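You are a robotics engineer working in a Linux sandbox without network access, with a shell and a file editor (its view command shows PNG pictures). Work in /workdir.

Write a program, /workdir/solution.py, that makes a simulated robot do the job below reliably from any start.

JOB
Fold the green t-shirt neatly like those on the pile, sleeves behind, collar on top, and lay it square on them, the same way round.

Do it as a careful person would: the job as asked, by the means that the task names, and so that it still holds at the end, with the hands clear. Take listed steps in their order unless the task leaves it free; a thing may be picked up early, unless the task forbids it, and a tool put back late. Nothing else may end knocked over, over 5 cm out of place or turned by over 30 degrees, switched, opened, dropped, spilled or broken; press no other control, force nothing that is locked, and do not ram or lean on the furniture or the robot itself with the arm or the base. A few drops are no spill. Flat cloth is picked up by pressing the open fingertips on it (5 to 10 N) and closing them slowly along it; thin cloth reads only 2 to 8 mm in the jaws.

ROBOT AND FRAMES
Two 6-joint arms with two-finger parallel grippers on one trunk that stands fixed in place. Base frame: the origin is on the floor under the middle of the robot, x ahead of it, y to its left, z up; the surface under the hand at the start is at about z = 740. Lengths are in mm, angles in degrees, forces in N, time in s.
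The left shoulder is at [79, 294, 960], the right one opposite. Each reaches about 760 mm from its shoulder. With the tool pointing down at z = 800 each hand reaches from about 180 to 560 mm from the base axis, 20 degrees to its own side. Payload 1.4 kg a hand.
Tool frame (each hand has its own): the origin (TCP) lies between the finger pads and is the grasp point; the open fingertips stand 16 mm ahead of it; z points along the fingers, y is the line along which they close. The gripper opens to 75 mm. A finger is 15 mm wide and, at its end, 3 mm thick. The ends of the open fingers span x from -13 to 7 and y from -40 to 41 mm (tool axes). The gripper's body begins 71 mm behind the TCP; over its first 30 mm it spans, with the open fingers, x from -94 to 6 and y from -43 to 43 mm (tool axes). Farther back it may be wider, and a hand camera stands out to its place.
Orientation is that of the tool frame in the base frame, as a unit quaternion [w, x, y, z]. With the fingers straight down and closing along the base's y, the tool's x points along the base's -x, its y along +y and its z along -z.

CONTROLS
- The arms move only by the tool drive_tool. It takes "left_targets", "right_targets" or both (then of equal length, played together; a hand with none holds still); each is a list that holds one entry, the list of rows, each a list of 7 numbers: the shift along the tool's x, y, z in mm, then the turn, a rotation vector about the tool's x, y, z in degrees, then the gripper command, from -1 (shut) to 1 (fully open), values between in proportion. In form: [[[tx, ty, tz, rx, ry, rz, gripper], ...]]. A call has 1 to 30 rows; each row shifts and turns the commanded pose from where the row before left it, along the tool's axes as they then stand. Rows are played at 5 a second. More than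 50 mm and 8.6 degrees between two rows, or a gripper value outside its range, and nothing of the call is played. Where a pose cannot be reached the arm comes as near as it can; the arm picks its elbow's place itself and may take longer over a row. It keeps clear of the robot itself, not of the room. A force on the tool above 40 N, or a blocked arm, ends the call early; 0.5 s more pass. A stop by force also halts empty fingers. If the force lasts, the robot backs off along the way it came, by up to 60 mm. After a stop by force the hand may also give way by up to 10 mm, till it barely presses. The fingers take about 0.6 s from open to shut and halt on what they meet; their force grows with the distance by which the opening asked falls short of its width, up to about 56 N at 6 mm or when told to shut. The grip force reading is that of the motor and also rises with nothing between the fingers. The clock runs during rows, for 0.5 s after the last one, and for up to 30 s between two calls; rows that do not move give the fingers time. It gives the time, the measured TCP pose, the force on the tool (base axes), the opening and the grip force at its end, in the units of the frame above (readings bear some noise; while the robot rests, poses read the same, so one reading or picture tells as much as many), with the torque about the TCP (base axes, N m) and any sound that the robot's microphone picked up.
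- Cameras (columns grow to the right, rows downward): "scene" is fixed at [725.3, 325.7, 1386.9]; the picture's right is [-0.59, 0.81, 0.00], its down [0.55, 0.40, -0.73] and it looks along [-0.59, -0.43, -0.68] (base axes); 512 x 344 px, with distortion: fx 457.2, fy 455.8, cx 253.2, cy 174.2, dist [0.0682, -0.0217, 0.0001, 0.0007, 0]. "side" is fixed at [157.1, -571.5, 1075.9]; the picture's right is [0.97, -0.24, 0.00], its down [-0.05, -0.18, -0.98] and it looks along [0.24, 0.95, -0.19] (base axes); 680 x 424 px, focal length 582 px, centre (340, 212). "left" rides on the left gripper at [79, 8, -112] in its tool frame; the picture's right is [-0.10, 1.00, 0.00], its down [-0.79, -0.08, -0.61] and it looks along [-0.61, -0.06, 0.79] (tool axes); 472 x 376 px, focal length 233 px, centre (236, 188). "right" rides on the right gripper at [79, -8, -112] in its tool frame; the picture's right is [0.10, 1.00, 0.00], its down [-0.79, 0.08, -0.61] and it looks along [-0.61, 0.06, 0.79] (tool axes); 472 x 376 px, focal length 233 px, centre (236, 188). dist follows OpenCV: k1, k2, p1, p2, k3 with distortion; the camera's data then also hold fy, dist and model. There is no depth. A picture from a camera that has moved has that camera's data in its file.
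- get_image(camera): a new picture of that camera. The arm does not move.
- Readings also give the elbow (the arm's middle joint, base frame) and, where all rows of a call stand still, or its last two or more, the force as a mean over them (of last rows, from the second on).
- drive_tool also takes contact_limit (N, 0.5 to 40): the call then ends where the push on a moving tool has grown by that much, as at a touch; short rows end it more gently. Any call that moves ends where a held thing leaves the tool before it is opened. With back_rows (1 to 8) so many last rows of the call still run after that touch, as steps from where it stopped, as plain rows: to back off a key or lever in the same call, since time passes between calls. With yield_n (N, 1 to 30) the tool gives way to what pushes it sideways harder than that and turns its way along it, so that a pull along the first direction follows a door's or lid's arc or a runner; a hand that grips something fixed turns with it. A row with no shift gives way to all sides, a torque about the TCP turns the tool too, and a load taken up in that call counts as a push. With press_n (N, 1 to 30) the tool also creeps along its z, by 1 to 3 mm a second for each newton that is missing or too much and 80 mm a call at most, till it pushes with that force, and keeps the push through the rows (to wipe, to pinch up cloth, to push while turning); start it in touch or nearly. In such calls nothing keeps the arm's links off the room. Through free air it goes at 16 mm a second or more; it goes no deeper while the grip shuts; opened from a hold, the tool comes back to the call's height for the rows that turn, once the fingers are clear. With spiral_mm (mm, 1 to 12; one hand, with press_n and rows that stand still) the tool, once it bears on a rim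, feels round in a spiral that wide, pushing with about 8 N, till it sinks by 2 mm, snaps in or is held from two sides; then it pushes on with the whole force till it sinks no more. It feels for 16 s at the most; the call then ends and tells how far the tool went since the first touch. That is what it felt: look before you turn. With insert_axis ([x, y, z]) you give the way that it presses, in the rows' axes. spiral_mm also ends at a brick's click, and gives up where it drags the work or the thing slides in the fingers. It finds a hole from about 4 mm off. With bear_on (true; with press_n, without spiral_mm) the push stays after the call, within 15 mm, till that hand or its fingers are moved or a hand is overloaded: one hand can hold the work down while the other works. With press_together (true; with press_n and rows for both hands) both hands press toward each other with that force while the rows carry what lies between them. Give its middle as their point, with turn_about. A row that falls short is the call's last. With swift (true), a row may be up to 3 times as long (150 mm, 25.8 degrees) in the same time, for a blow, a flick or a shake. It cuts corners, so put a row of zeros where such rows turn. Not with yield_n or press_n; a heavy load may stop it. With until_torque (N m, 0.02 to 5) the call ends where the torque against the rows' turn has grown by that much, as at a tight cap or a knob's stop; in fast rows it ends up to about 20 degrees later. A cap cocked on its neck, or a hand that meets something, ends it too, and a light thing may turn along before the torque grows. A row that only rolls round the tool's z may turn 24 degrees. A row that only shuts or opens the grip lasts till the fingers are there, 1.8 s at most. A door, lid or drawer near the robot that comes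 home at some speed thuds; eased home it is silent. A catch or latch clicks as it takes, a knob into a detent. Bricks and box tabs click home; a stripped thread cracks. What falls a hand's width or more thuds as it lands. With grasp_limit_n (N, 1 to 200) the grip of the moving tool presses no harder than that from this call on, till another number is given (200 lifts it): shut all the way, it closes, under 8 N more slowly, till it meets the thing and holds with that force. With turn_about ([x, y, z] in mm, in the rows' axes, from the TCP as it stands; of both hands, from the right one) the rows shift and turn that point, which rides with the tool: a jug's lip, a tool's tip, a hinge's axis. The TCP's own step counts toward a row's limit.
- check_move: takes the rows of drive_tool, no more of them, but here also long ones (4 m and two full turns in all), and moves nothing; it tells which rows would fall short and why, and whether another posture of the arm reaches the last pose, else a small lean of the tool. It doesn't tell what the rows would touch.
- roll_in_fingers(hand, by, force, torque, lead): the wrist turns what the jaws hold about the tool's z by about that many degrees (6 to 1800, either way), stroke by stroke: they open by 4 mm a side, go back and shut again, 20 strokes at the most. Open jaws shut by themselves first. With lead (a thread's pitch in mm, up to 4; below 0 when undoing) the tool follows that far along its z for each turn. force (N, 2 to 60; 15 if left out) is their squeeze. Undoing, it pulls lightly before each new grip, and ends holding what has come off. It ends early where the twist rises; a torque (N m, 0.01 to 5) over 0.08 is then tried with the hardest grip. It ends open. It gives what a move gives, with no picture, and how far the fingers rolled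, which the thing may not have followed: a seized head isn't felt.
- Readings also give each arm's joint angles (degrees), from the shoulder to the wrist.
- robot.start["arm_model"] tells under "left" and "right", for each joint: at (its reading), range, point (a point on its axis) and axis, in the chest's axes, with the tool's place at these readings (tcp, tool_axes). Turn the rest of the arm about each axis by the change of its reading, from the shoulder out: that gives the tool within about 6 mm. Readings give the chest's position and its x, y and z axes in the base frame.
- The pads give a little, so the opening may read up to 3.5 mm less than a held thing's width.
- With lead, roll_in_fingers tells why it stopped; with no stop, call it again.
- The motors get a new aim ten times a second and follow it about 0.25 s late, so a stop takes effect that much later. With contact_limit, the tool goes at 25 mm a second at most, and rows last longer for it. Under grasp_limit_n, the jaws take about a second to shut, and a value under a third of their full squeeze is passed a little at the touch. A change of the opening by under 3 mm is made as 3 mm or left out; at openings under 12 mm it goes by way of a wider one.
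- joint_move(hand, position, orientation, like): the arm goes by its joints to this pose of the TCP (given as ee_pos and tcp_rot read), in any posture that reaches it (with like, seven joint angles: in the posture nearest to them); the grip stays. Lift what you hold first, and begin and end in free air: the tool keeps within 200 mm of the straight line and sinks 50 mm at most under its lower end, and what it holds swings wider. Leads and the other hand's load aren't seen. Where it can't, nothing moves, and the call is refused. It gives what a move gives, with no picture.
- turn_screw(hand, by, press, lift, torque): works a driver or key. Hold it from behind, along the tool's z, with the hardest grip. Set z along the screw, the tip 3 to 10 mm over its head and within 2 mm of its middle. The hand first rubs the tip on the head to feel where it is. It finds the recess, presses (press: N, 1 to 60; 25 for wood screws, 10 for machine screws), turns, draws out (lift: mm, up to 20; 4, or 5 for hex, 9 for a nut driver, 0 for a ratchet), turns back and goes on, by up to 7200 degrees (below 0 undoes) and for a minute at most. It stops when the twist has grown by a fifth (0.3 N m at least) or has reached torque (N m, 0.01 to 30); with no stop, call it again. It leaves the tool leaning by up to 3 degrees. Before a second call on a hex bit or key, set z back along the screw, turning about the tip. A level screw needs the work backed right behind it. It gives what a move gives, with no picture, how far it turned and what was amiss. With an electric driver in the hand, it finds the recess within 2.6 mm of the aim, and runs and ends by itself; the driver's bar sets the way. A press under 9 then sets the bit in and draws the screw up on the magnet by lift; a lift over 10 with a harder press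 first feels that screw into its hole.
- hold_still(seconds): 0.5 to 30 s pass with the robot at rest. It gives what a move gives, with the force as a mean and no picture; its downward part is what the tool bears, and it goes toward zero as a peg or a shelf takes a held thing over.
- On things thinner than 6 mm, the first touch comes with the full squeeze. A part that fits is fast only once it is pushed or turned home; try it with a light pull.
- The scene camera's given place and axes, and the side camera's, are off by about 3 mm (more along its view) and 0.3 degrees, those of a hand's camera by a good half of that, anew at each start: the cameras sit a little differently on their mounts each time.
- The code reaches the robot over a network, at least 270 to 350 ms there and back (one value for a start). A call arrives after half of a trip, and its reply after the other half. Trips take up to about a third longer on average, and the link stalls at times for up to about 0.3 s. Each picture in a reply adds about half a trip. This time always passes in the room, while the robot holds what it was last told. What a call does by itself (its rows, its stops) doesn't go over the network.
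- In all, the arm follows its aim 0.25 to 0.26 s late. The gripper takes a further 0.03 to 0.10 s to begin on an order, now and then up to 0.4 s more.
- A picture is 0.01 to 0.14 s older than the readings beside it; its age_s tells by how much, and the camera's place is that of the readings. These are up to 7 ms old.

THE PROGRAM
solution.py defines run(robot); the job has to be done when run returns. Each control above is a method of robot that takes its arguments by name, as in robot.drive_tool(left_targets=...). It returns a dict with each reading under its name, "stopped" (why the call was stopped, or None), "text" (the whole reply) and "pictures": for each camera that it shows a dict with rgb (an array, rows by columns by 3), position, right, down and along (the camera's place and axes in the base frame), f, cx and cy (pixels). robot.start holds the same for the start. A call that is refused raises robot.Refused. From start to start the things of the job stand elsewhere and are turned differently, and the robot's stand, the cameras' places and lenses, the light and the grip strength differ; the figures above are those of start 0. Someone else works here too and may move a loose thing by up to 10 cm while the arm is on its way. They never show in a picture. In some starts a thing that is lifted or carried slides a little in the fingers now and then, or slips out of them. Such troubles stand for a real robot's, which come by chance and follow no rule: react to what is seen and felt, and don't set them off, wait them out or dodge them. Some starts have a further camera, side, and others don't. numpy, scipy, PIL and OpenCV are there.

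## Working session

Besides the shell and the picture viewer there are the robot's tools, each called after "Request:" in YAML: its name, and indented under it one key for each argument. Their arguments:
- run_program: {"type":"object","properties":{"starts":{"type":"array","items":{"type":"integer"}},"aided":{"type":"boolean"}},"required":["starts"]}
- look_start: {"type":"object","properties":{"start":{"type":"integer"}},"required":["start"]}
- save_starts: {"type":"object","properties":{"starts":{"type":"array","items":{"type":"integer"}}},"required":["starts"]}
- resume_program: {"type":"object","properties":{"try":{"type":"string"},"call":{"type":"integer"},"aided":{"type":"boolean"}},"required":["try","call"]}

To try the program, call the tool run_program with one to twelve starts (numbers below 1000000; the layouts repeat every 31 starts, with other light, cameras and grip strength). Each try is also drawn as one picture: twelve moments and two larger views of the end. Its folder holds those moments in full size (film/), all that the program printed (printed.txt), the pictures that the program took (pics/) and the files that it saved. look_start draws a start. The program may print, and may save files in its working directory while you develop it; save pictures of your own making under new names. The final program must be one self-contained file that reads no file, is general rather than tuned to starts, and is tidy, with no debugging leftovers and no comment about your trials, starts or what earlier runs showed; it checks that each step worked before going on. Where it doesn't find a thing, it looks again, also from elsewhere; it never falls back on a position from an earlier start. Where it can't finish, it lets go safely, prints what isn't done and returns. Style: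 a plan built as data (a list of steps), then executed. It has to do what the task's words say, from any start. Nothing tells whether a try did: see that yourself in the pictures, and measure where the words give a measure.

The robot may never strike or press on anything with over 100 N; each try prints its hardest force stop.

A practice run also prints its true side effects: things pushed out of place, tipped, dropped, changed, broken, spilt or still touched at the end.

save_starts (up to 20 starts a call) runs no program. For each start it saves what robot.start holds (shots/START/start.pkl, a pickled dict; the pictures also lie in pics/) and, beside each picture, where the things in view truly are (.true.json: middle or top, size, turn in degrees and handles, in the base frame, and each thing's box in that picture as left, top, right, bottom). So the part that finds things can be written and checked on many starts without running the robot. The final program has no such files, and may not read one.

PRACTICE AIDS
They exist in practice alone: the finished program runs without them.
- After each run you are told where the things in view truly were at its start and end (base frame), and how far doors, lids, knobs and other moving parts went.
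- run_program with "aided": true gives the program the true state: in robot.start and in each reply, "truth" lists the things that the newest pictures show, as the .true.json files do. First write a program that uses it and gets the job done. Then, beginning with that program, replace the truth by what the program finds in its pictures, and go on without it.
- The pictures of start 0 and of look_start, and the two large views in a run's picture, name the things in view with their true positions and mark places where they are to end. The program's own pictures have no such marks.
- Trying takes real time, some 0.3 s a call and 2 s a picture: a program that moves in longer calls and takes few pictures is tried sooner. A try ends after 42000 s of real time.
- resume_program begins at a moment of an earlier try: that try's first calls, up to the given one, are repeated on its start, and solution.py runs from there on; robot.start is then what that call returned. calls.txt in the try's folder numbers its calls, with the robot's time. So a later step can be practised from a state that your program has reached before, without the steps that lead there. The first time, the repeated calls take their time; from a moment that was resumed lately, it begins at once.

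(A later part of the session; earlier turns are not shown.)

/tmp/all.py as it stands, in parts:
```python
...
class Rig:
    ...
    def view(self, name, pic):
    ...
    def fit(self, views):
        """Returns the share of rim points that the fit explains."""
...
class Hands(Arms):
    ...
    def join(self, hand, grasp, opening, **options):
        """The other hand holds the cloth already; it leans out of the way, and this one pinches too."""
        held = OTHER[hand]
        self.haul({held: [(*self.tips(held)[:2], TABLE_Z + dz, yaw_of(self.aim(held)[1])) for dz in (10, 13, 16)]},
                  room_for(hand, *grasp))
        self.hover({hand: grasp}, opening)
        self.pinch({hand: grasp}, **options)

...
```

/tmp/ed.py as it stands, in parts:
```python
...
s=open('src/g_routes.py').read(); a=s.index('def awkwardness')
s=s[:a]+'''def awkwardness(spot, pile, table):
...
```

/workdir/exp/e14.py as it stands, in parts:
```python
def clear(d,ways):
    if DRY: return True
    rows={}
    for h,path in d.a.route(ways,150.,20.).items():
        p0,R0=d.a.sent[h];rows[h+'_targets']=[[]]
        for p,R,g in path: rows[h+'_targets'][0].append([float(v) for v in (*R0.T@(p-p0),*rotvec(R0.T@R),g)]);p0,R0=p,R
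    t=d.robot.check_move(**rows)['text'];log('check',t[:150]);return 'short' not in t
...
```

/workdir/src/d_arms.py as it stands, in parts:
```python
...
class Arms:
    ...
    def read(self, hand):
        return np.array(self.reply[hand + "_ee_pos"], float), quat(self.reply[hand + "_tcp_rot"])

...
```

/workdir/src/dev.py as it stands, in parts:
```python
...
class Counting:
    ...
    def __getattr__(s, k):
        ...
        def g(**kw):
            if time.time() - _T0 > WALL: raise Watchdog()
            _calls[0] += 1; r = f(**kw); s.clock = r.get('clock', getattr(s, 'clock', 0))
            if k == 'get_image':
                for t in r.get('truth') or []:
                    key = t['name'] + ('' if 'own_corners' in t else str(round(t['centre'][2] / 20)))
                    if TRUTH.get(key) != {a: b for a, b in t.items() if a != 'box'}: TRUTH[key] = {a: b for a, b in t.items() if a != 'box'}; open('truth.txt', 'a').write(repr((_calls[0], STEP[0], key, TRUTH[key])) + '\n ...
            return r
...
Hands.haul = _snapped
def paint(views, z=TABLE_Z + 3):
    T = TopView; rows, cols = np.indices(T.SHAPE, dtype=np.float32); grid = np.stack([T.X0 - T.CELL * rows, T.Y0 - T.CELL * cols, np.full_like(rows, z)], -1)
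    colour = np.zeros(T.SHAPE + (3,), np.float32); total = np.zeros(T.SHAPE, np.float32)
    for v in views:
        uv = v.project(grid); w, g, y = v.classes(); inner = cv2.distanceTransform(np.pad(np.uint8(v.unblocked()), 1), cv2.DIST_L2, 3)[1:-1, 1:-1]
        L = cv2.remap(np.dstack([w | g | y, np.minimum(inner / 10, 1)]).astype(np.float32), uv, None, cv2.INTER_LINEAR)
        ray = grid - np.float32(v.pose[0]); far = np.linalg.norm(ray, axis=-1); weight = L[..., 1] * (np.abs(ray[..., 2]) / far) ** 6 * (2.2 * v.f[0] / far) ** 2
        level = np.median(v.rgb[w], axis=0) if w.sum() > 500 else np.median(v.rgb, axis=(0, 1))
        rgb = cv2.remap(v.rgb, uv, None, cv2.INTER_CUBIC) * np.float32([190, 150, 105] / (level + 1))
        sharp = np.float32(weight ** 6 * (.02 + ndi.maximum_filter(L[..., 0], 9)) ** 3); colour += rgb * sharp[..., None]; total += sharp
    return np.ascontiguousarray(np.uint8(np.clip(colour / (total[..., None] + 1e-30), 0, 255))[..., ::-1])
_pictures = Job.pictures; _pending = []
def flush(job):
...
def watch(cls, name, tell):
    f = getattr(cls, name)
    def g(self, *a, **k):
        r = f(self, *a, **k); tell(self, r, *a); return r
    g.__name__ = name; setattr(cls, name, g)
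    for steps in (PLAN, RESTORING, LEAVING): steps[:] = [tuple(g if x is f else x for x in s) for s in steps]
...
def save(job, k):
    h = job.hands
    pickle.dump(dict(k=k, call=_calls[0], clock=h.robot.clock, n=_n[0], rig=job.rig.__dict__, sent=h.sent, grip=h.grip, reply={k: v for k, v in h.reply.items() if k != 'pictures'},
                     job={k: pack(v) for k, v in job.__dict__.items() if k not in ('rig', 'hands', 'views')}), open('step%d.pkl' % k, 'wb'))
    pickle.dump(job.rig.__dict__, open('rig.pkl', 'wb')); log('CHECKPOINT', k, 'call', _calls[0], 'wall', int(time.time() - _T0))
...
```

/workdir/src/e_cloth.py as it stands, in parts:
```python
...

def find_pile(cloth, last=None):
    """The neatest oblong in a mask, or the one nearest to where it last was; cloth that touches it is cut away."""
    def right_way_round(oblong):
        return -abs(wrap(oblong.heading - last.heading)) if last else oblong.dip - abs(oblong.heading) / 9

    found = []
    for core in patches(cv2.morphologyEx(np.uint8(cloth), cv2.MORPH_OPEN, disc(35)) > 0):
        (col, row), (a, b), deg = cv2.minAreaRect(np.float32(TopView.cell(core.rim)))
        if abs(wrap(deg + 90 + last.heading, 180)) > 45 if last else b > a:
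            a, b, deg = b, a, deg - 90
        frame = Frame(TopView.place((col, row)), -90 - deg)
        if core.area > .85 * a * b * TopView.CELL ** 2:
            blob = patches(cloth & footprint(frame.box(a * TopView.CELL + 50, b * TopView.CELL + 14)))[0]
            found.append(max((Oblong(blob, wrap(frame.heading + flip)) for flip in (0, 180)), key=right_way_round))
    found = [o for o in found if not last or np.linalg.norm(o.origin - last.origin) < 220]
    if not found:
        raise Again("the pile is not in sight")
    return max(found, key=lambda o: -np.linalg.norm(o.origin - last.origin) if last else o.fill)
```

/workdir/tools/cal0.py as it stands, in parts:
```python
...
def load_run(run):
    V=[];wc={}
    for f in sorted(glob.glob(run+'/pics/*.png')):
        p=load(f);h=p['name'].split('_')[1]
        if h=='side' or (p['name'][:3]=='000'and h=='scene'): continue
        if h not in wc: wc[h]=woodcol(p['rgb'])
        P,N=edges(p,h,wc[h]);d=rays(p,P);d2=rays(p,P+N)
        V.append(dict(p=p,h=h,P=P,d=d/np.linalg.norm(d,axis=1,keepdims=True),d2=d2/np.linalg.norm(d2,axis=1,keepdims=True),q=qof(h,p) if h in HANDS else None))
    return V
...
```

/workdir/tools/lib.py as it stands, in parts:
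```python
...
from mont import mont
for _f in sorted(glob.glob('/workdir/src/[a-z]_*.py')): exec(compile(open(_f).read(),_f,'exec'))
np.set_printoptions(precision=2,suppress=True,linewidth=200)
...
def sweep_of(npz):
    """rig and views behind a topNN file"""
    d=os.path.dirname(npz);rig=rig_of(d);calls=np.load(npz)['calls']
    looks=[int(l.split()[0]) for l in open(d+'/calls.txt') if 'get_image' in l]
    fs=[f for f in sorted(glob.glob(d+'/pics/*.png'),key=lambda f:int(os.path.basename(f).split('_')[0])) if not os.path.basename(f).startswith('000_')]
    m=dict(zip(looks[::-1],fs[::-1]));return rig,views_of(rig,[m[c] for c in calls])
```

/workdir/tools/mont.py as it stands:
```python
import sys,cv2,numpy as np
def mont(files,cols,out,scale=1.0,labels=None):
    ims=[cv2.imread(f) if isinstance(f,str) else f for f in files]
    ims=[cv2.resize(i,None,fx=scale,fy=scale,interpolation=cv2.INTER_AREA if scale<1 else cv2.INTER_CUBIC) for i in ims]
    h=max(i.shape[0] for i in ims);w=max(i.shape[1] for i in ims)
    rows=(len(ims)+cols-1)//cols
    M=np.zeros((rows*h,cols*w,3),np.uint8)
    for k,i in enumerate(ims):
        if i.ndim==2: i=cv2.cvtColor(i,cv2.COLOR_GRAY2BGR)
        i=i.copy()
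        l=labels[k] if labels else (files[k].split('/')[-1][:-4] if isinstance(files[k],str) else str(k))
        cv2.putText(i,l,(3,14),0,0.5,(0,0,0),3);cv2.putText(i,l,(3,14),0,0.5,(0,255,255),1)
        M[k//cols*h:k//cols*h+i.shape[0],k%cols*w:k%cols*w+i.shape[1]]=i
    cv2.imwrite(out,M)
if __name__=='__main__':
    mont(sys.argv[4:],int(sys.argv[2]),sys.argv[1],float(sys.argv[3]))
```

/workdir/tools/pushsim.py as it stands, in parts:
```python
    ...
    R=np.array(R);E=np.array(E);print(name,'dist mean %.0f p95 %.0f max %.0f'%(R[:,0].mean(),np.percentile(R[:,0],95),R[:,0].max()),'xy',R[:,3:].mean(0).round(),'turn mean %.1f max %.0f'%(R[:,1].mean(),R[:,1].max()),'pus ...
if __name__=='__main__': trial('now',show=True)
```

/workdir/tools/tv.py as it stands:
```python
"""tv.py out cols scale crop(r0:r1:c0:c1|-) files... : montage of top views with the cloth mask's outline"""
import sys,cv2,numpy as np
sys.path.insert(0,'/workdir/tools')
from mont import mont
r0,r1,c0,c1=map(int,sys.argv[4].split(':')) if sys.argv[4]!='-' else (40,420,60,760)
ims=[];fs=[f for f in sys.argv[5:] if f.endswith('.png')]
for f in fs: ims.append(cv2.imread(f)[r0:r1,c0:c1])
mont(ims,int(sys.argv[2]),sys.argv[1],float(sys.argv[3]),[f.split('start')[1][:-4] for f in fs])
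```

View /workdir/runs/052_start785/film.png

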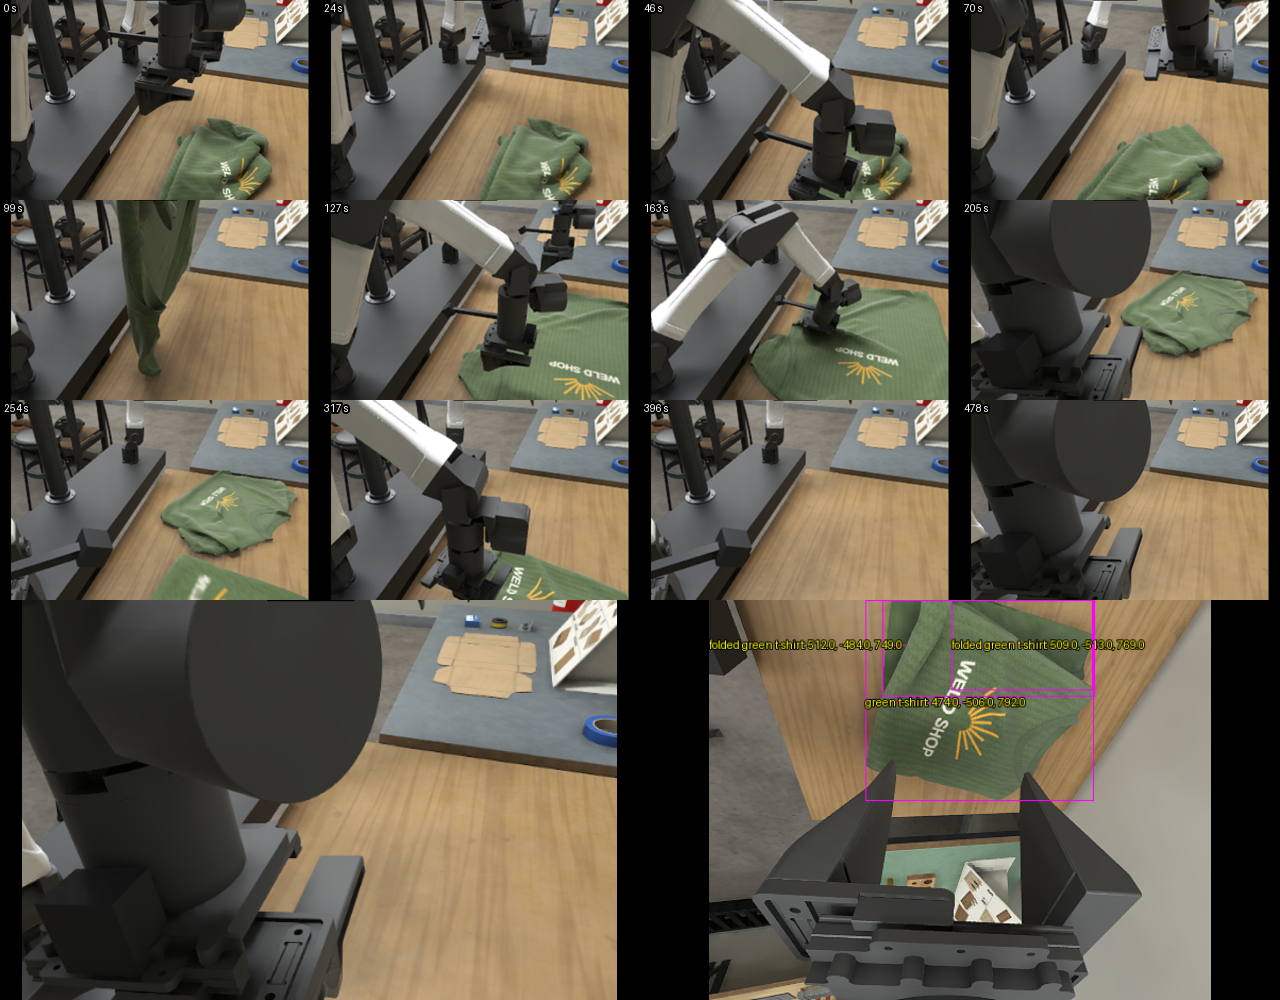

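```bash
cd /workdir && ls runs/052_start785/pics | grep png | tr '\n' ' ' | head -c 2500; cat > tools/post.py <<'E'
"""post.py run dirs : rebuilds the rig and paints every sweep of a run of the final build (topNN_x.png/.npz)"""
import sys,os,glob,json,pickle,re,numpy as np,cv2
G={'__name__':'sol'}
src=''.join(open(f).read() for f in sorted(glob.glob('/workdir/src/[a-z]_*.py')))
dev=open('/workdir/src/dev.py').read(); src+='\n'+dev[dev.index('def paint'):dev.index('_pictures = Job')]
exec(src,G)
def load(f):
    p=json.load(open(f[:-3]+'json')); p['rgb']=cv2.imread(f)[...,::-1]; return p
def open_run(d):
    F=sorted(glob.glob(d+'/pics/*.png'),key=lambda f:int(os.path.basename(f).split('_')[0])); N=lambda f:int(os.path.basename(f).split('_')[0]); C=lambda f:os.path.basename(f)[:-4].split('_')[1]
    F=[f for f in F if N(f)>0]
    calls=[int(l.split()[0]) for l in open(d+'/calls.txt') if 'get_image' in l]
    st=pickle.load(open('/workdir/shots/0/start.pkl','rb')); rig=G['Rig'](st); rig.wood.clear()
    for h in G['HANDS']: G['View'](h,load(d+'/pics/000_%s.png'%h),rig.wood)
    if os.path.exists(d+'/rigx.npy'): rig.x=np.load(d+'/rigx.npy')
    else:
        V=[rig.view(C(f),load(f)) for f in F[:31]]; rig.fit(V); np.save(d+'/rigx.npy',rig.x)
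    names=''.join(C(f)[0] for f in F); sweeps=[]; i=20
    while i<len(F):
        if names[i:i+10]=='rrlrlrlrlr' and calls[i+1]-calls[i]<=3: sweeps.append(list(range(i,i+10))); i+=10
        else: i+=1
    return rig,[(calls[s[0]],(lambda s=s:[rig.view(C(F[k]),load(F[k])) for k in s])) for s in sweeps]
if __name__=='__main__':
    for d in sys.argv[1:]:
        rig,S=open_run(d); last=None; out=[]
        for n,(c,get) in enumerate(S):
            V=get(); t=G['TopView'](V,rig.table,779); P=G['patches'](t.cloth); z=793 if sum(p.area for p in P)<130000 else 779
            if z>779: t=G['TopView'](V,rig.table,z)
            tag='stack' if z>779 else 'x'
            cv2.imwrite(d+'/top%02d_%s.png'%(n,tag),G['paint'](V,z if z>779 or n>3 else 743)); np.savez_compressed(d+'/top%02d_%s'%(n,tag),cloth=t.cloth)
            try:
                o=G['find_pile'](t.cloth,None); out.append('%d c%d %s pile [%d, %d] %.0f L%.0f W%.0f neck%.0f fill%.2f'%(n,c,tag,*o.origin,o.heading,o.length,o.width,o.neck,o.fill))
            except Exception as e: out.append('%d c%d %s %r'%(n,c,tag,e))
        open(d+'/post.txt','w').write('\n'.join(out)+'\n')
E
time python3 tools/post.py runs/052_start785; cat runs/052_start785/post.txt
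```

```text
000_left.png 000_right.png 000_scene.png 000_side.png 002_left.png 003_right.png 005_left.png 006_right.png 009_left.png 010_right.png 012_left.png 013_right.png 016_left.png 017_right.png 019_left.png 020_right.png 022_left.png 024_right.png 026_left.png 027_right.png 029_left.png 030_right.png 033_left.png 034_right.png 036_right.png 039_right.png 041_left.png 042_right.png 044_left.png 045_right.png 048_left.png 049_right.png 051_left.png 052_right.png 053_scene.png 057_right.png 065_right.png 067_right.png 069_left.png 070_right.png 073_left.png 074_right.png 076_left.png 077_right.png 080_left.png 081_right.png 085_right.png 091_left.png 103_right.png 106_right.png 108_left.png 109_right.png 111_left.png 112_right.png 115_left.png 116_right.png 118_left.png 119_right.png 122_left.png 128_right.png 130_right.png 132_left.png 133_right.png 136_left.png 137_right.png 139_left.png 140_right.png 142_left.png 143_right.png 147_right.png 165_right.png 167_right.png 170_left.png 171_right.png 173_left.png 174_right.png 176_left.png 177_right.png 179_left.png 180_right.png 184_left.png 187_right.png 195_right.png 197_right.png 200_left.png 201_right.png 203_left.png 204_right.png 206_left.png 207_right.png 209_left.png 210_right.png 214_right.png 222_right.png 224_right.png 226_left.png 227_right.png 229_left.png 230_right.png 232_left.png 233_right.png 235_left.png 236_right.png 240_left.png 243_left.png 266_right.png 268_right.png 270_left.png 271_right.png 273_left.png 274_right.png 276_left.png 277_right.png 280_left.png 281_right.png 296_right.png 298_right.png 300_left.png 301_right.png 303_left.png 304_right.png 306_left.png 307_right.png 309_left.png 311_right.png 325_right.png 327_right.png 329_left.png 330_right.png 332_left.png 333_right.png 335_left.png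 336_right.png 338_left.png 339_right.png 353_right.png 355_right.png 357_left.png 358_right.png 360_left.png 361_right.png 363_left.png 364_right.png 367_left.png 368_right.png 381_right.png 384_right.png 386_left.png 387_right.png 389_left.png 390_right.png 392_left.png 393_right.png 395_left.png 396_right.png 0 c32 x pile [483, -494] -8 L344 W276 neck6 fill0.97
1 c56 x pile [483, -494] -8 L344 W276 neck4 fill0.97
2 c87 x pile [483, -494] -8 L343 W276 neck5 fill0.98
3 c108 x pile [483, -494] -8 L344 W276 neck3 fill0.97
4 c140 x pile [483, -494] -8 L344 W276 neck4 fill0.97
5 c167 x pile [488, -432] -7 L345 W276 neck5 fill0.97
6 c191 x pile [481, -196] -11 L344 W274 neck0 fill0.98
7 c231 stack pile [471, -199] -9 L354 W284 neck-1 fill0.96
8 c259 stack pile [491, -346] 4 L349 W289 neck1 fill0.96
9 c286 stack pile [491, -377] -6 L348 W316 neck-31 fill0.95
10 c313 stack pile [486, -459] -11 L344 W318 neck-34 fill0.94
11 c340 stack pile [482, -497] -11 L346 W314 neck-30 fill0.95
real	0m12.616s
user	0m12.791s
sys	0m0.717s
```

```bash
cd /workdir && (python3 tools/post.py runs/052_start77* & python3 tools/post.py runs/052_start78[0134678]; wait); for d in runs/052*; do echo $d; sed -n '1p' $d/post.txt; grep -B1 stack $d/post.txt; done; python3 tools/tv.py v/a.png 3 1.5 110:360:370:730 runs/052_start785/top*_stack.png; sed -n '240,345p' runs/052_start785/calls.txt | grep -v get_image | tr '\n' ';' | sed 's/ s drive_tool//g'
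```

```text
runs/052_start775
0 c32 x pile [490, -437] 6 L347 W275 neck2 fill0.97
6 c190 x pile [475, -210] -3 L344 W275 neck3 fill0.97
7 c229 stack pile [478, -211] -2 L361 W276 neck0 fill0.97
8 c257 stack pile [475, -313] -15 L360 W279 neck-2 fill0.97
9 c284 stack pile [492, -375] 6 L360 W285 neck-5 fill0.96
10 c311 stack pile [507, -430] 7 L359 W284 neck-6 fill0.97
runs/052_start776
0 c32 x pile [412, -487] 2 L345 W275 neck6 fill0.97
6 c192 x pile [439, -184] -13 L345 W278 neck6 fill0.97
7 c231 stack pile [443, -186] -10 L356 W279 neck-5 fill0.98
8 c262 stack pile [414, -317] -30 L356 W281 neck-4 fill0.98
9 c289 stack pile [417, -405] 2 L353 W290 neck-9 fill0.97
10 c316 stack pile [425, -472] -2 L355 W285 neck-2 fill0.97
runs/052_start777
0 c32 x pile [438, -368] -8 L344 W279 neck3 fill0.97
8 c239 x pile [446, -215] -11 L344 W279 neck1 fill0.97
9 c280 stack pile [434, -215] -10 L365 W286 neck3 fill0.98
10 c300 stack pile [433, -216] -10 L365 W286 neck3 fill0.98
11 c337 stack pile [441, -294] -3 L366 W290 neck0 fill0.97
12 c364 stack pile [429, -371] -11 L364 W288 neck9 fill0.98
runs/052_start778
0 c32 x pile [421, -438] 13 L349 W275 neck5 fill0.97
8 c238 x pile [442, -171] -12 L345 W277 neck3 fill0.98
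9 c277 stack pile [438, -169] -10 L355 W279 neck12 fill0.97
10 c308 stack pile [416, -284] -31 L353 W285 neck21 fill0.97
11 c335 stack pile [418, -360] 2 L356 W281 neck12 fill0.97
12 c362 stack pile [424, -436] 11 L355 W279 neck9 fill0.97
runs/052_start779
0 c32 x pile [436, -473] 10 L344 W272 neck7 fill0.97
6 c191 x pile [441, -190] -12 L343 W273 neck4 fill0.98
7 c230 stack pile [446, -193] -10 L353 W277 neck11 fill0.98
8 c258 stack pile [422, -312] -31 L354 W280 neck13 fill0.97
9 c285 stack pile [433, -398] 9 L353 W288 neck6 fill0.96
10 c312 stack pile [453, -467] 6 L354 W285 neck10 fill0.96
runs/052_start780
0 c32 x pile [465, -443] -11 L347 W280 neck2 fill0.97
6 c191 x pile [477, -200] -9 L347 W277 neck-1 fill0.98
7 c230 stack pile [464, -203] -7 L358 W285 neck-8 fill0.98
8 c247 stack pile [464, -203] -7 L359 W285 neck-3 fill0.98
9 c284 stack pile [488, -319] 2 L358 W288 neck-8 fill0.97
10 c310 stack pile [486, -346] -13 L355 W289 neck-10 fill0.98
11 c337 stack pile [466, -424] -13 L355 W293 neck-10 fill0.97
12 c364 stack pile [459, -445] -6 L356 W294 neck-12 fill0.97
runs/052_start781
0 c32 x pile [434, -554] -5 L346 W277 neck5 fill0.97
6 c192 x pile [459, -184] -11 L344 W276 neck1 fill0.98
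7 c231 stack pile [456, -186] -9 L355 W276 neck-5 fill0.97
8 c258 stack pile [459, -300] -8 L353 W277 neck-6 fill0.98
9 c285 stack pile [445, -402] -26 L352 W285 neck-7 fill0.97
10 c312 stack pile [434, -468] -14 L353 W282 neck-4 fill0.97
11 c339 stack pile [438, -531] -2 L352 W287 neck-6 fill0.97
12 c366 stack pile [438, -554] -2 L354 W289 neck-5 fill0.96
runs/052_start783
0 c32 x pile [455, -506] 18 L347 W274 neck6 fill0.97
6 c190 x pile [442, -171] -13 L344 W273 neck4 fill0.97
7 c231 stack pile [446, -174] -11 L349 W290 neck7 fill0.97
8 c259 stack pile [444, -298] -11 L348 W288 neck7 fill0.97
9 c286 stack pile [421, -405] -13 L348 W290 neck8 fill0.97
10 c313 stack pile [427, -465] 16 L351 W291 neck7 fill0.97
11 c340 stack pile [443, -516] 22 L352 W291 neck7 fill0.97
runs/052_start784
0 c32 x pile [466, -433] 14 L349 W275 neck6 fill0.97
8 c240 x pile [455, -181] -10 L345 W279 neck3 fill0.98
9 c280 stack pile [464, -185] -7 L357 W286 neck-4 fill0.97
10 c310 stack pile [467, -260] -12 L358 W285 neck-1 fill0.97
11 c336 stack pile [461, -311] -18 L358 W286 neck-3 fill0.97
12 c363 stack pile [473, -386] 0 L361 W288 neck1 fill0.96
13 c390 stack pile [483, -427] 8 L363 W291 neck3 fill0.96
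runs/052_start785
0 c32 x pile [483, -494] -8 L344 W276 neck6 fill0.97
6 c191 x pile [481, -196] -11 L344 W274 neck0 fill0.98
7 c231 stack pile [471, -199] -9 L354 W284 neck-1 fill0.96
8 c259 stack pile [491, -346] 4 L349 W289 neck1 fill0.96
9 c286 stack pile [491, -377] -6 L348 W316 neck-31 fill0.95
10 c313 stack pile [486, -459] -11 L344 W318 neck-34 fill0.94
11 c340 stack pile [482, -497] -11 L346 W314 neck-30 fill0.95
runs/052_start786
0 c32 x pile [446, -606] 1 L347 W278 neck5 fill0.97
7 c219 x pile [448, -244] -17 L344 W273 neck-2 fill0.97
8 c258 stack pile [441, -251] -17 L348 W289 neck-4 fill0.97
9 c285 stack pile [446, -366] -6 L346 W296 neck-6 fill0.97
10 c312 stack pile [449, -507] -4 L344 W302 neck-7 fill0.96
11 c339 stack pile [455, -585] -1 L346 W307 neck-13 fill0.96
12 c366 stack pile [462, -611] 2 L347 W309 neck-12 fill0.96
runs/052_start787
0 c32 x pile [481, -416] -18 L341 W274 neck5 fill0.97
8 c239 x pile [504, -207] -14 L341 W271 neck-0 fill0.98
9 c278 stack pile [493, -204] -13 L352 W285 neck-1 fill0.97
10 c306 stack pile [501, -298] -3 L351 W286 neck7 fill0.97
11 c333 stack pile [493, -362] -14 L349 W285 neck8 fill0.97
12 c360 stack pile [475, -423] -17 L350 W289 neck16 fill0.97
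240 332.9;243 335.3;246 339.2;247 340.6;248 343.6;249 345.6;250 346.8;251 348.0;252 349.5;253 350.9;254 352.4;255 353.9;256 356.1;257 357.7;258 359.5;260 361.6;262 365.2;265 367.6;268 370.0;271 372.4;274 375.0;275 378.3;276 380.1;277 381.5;278 382.7;279 384.1;280 385.6;281 387.1;282 388.5;283 390.6;284 392.2;285 395.8;287 397.9;289 400.4;292 403.0;295 405.4;298 407.7;301 410.3;302 413.4;303 415.2;304 416.4;305 417.7;306 418.9;307 420.1;308 421.4;309 422.6;310 424.3;311 425.9;312 429.6;314 431.7;316 434.0;319 436.5;322 438.9;325 441.2;328 443.8;329 446.8;330 448.6;331 449.8;332 451.1;333 452.1;334 453.1;335 454.2;336 455.2;337 456.6;338 458.3;339 461.9;341 464.0;343 466.4;
```

View /workdir/v/a.png

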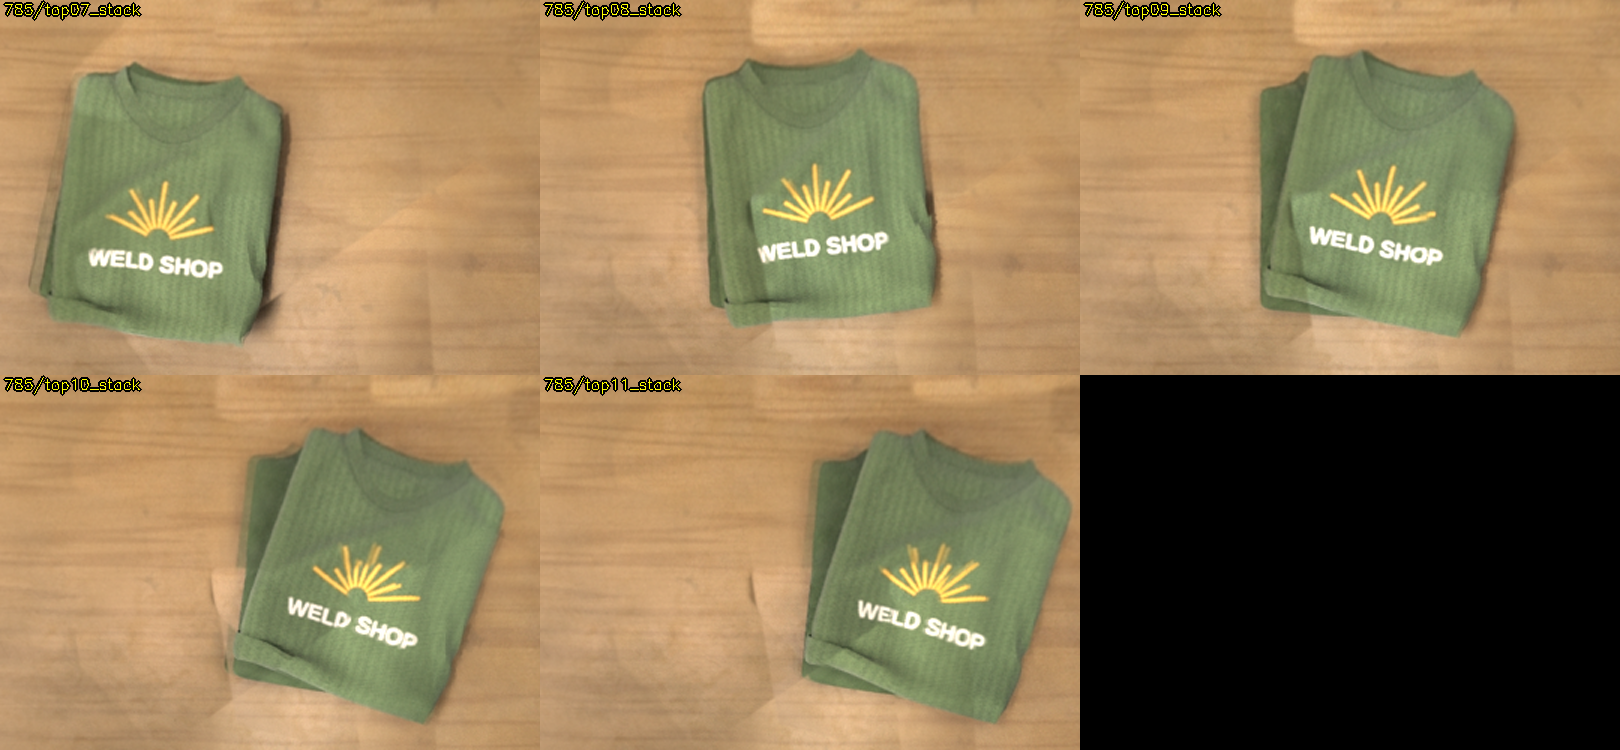

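```bash
cd /workdir && python3 tools/tv.py v/a.png 4 1.6 110:360:370:610 $(for d in runs/052*; do ls $d/top*_stack.png|head -1; done); python3 - <<'E'
import cv2,glob,re,numpy as np
T=[]
for d in sorted(glob.glob('runs/052*')):
    f=sorted(glob.glob(d+'/top*_stack.png'))[-1]; m=re.findall(r'pile \[(\d+), (-?\d+)\]',open(d+'/post.txt').read())[-1]
    r,c=int((960-int(m[0]))/2),int((760-int(m[1]))/2); im=np.pad(cv2.imread(f),((0,0),(0,60),(0,0)))[r-125:r+125,c-120:c+120]
    im=cv2.resize(im,None,fx=1.6,fy=1.6,interpolation=cv2.INTER_CUBIC); cv2.putText(im,d[-3:],(4,16),0,.55,(0,255,255),2); T.append(im)
cv2.imwrite('v/b.png',np.vstack([np.hstack(T[i:i+4]) for i in range(0,12,4)]))
E
```

```text
(no output)
```

View /workdir/v/a.png

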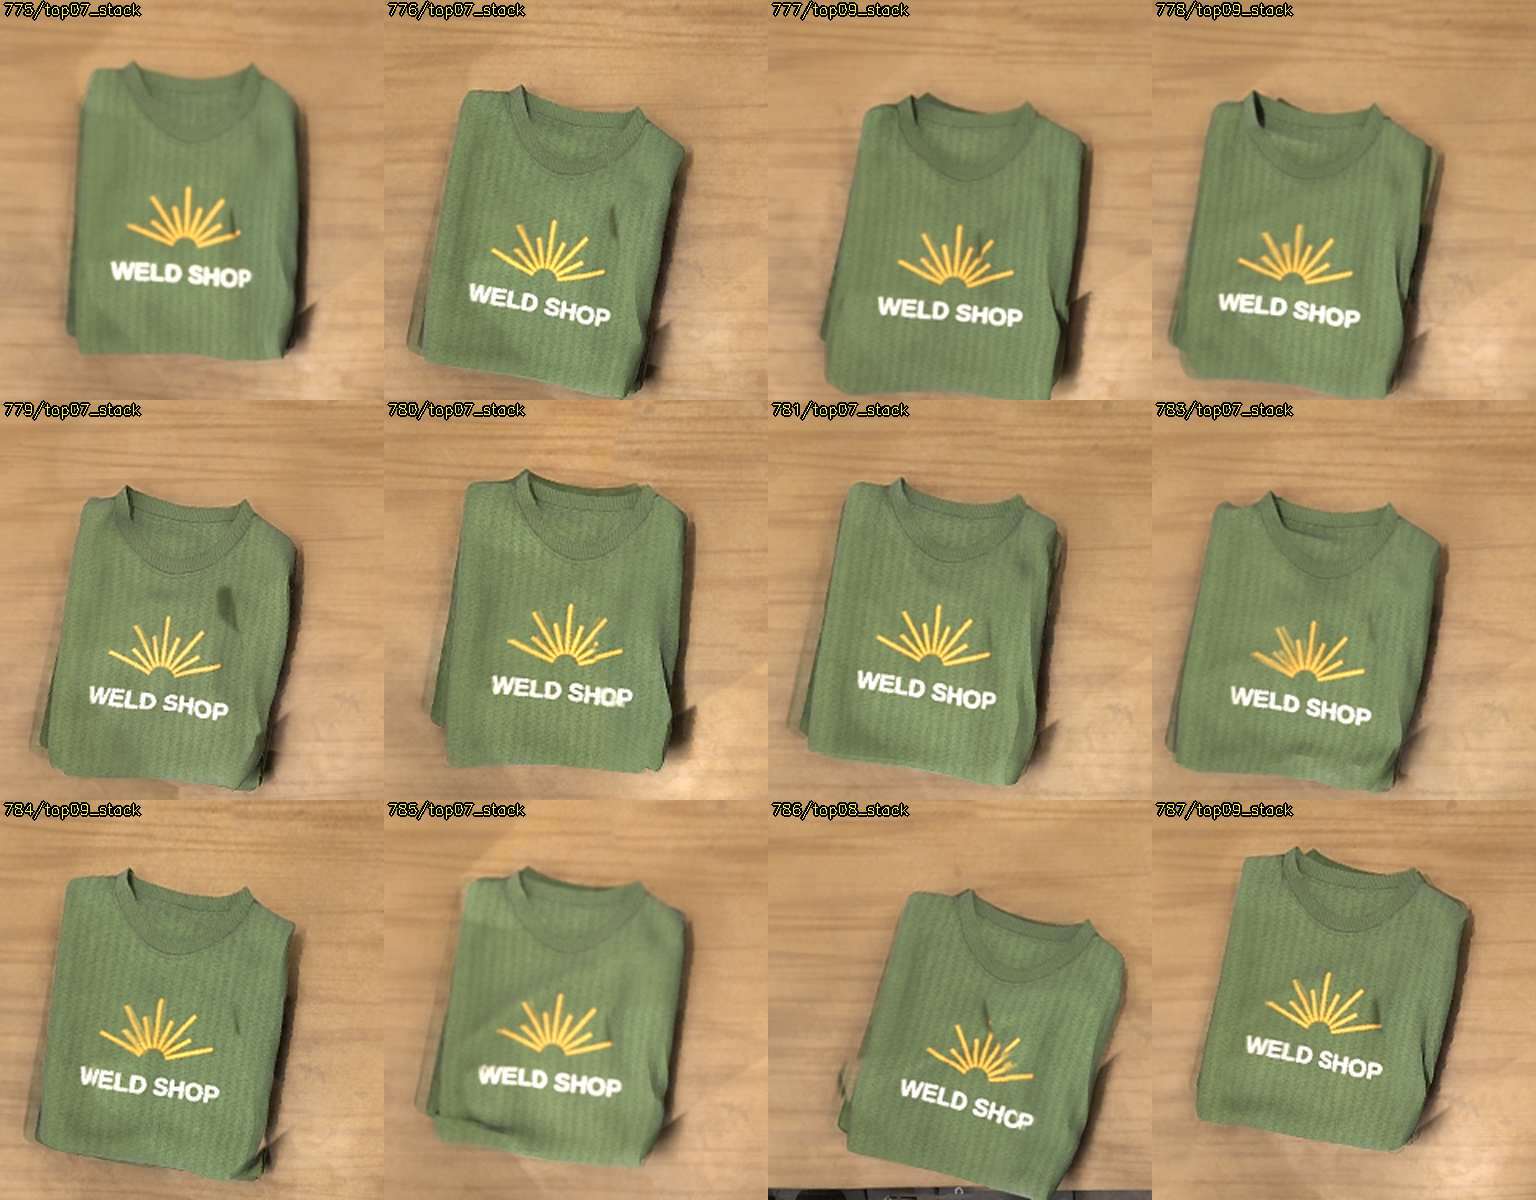

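View /workdir/v/b.png

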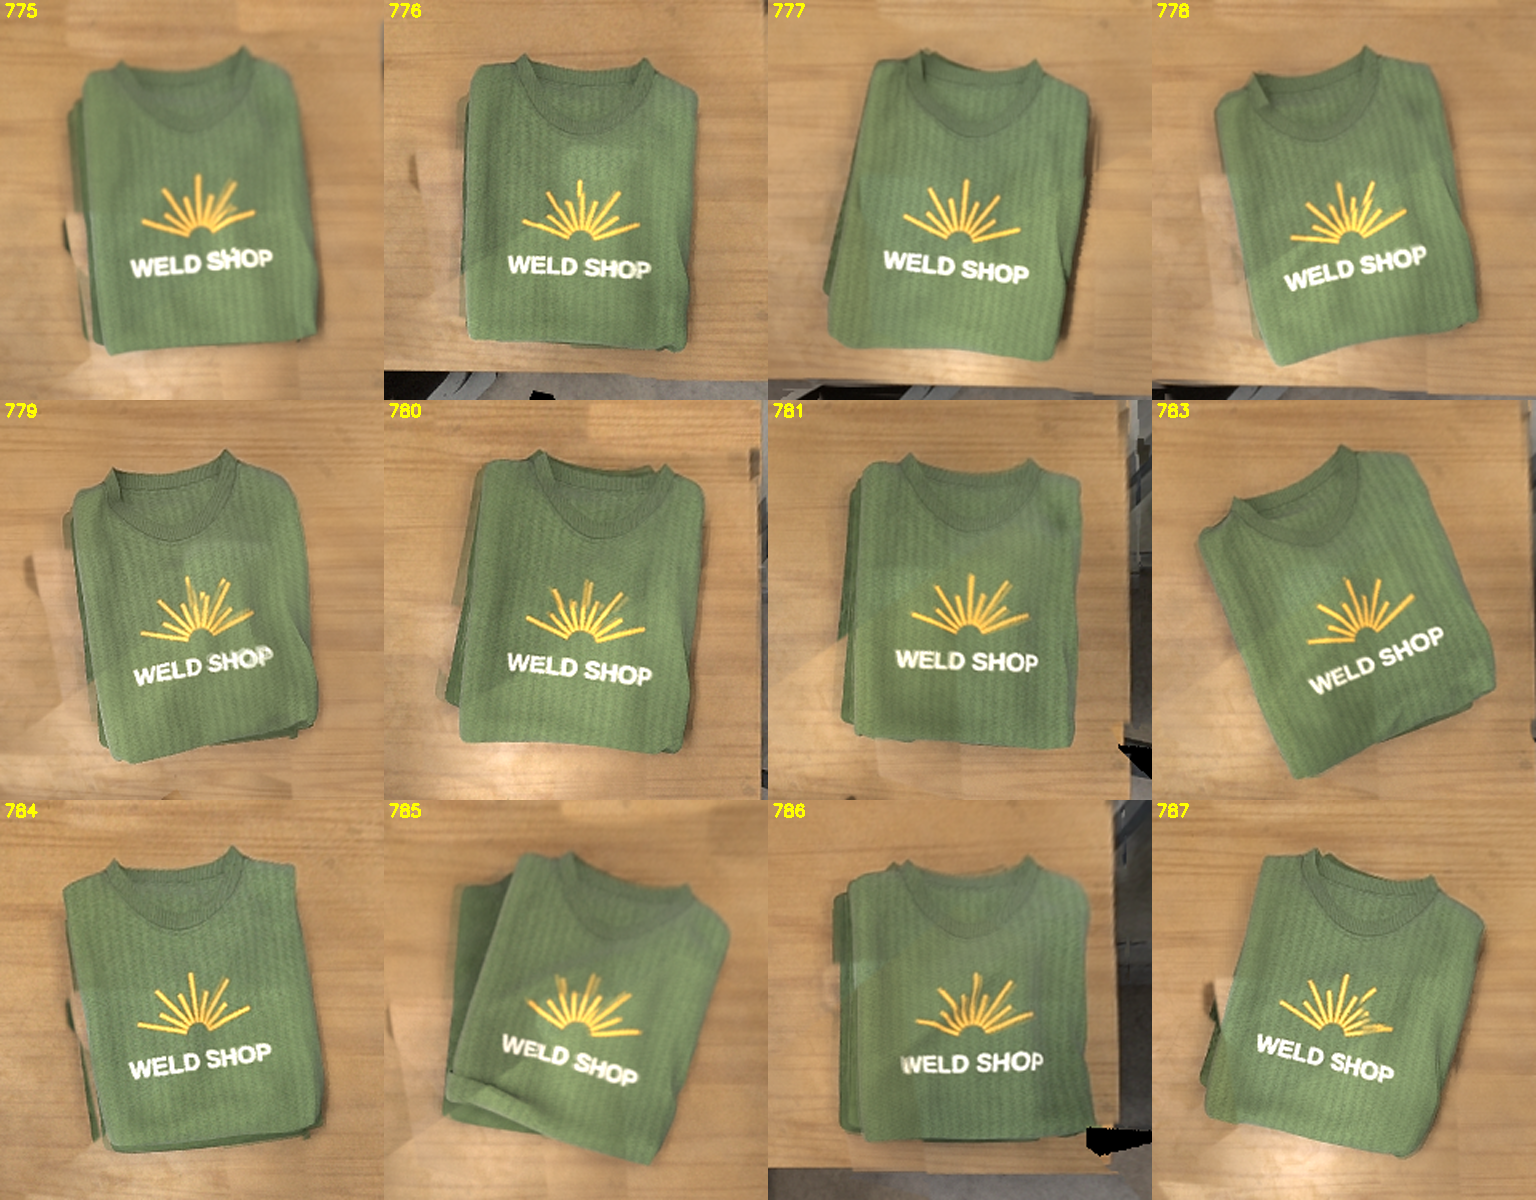

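Request:
save_starts:
  starts: [785,777,780,786]

```text
shots/785: start.pkl, pics/000_scene.true.json, pics/000_right.true.json, pics/000_left.true.json, pics/000_side.true.json
shots/777: start.pkl, pics/000_scene.true.json, pics/000_right.true.json, pics/000_left.true.json, pics/000_side.true.json
shots/780: start.pkl, pics/000_scene.true.json, pics/000_right.true.json, pics/000_left.true.json, pics/000_side.true.json
shots/786: start.pkl, pics/000_scene.true.json, pics/000_right.true.json, pics/000_left.true.json, pics/000_side.true.json
```

```bash
cd /workdir
cat tools/pushes.py | head -30; python3 tools/tv.py v/a.png 3 1.1 30:400:70:520 runs/052_start785/top0[2346]_x.png runs/052_start775/top0[34]_x.png
```

```text
import sys,re,numpy as np; sys.path.insert(0,'/workdir/tools'); from tr import load,rot
for d in sys.argv[1:]:
    T=load(d); L=open(d+'/log.txt').read(); print('==',d)
    def off(call):
        cur={t[2]:t[3] for t in T if t[0]<=call}; lo,hi=cur['folded green t-shirt37'],cur['folded green t-shirt38']
        return '%s%+.0f'%(np.round((np.array(lo['centre'][:2])-hi['centre'][:2])@rot(hi['yaw']+90)).astype(int).tolist(),lo['yaw']-hi['yaw'])
    for k,p in enumerate(L.split('\npush ')[1:]):
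        rows=re.findall(r'c(\d+) .*n\d+ +\| [lr] \[\d+, -?\d+, (7\d\d)\] l(\d+) e\[.*?, (-?\d+)\] F\[(.*?)\]',p)
        calls=[int(c) for c in re.findall(r'^c(\d+) ',p.split('\npile')[0],flags=re.M)]
        z=[round(int(r[1])-16*np.cos(np.radians(int(r[2])))-7*np.sin(np.radians(int(r[2])))-740) for r in rows[:-1]]
        print('  ',p.split(' to ')[0],'tips',z,'e',[int(r[3]) for r in rows[:-1]],off(calls[0]),'->',off(calls[-1]+3))
```

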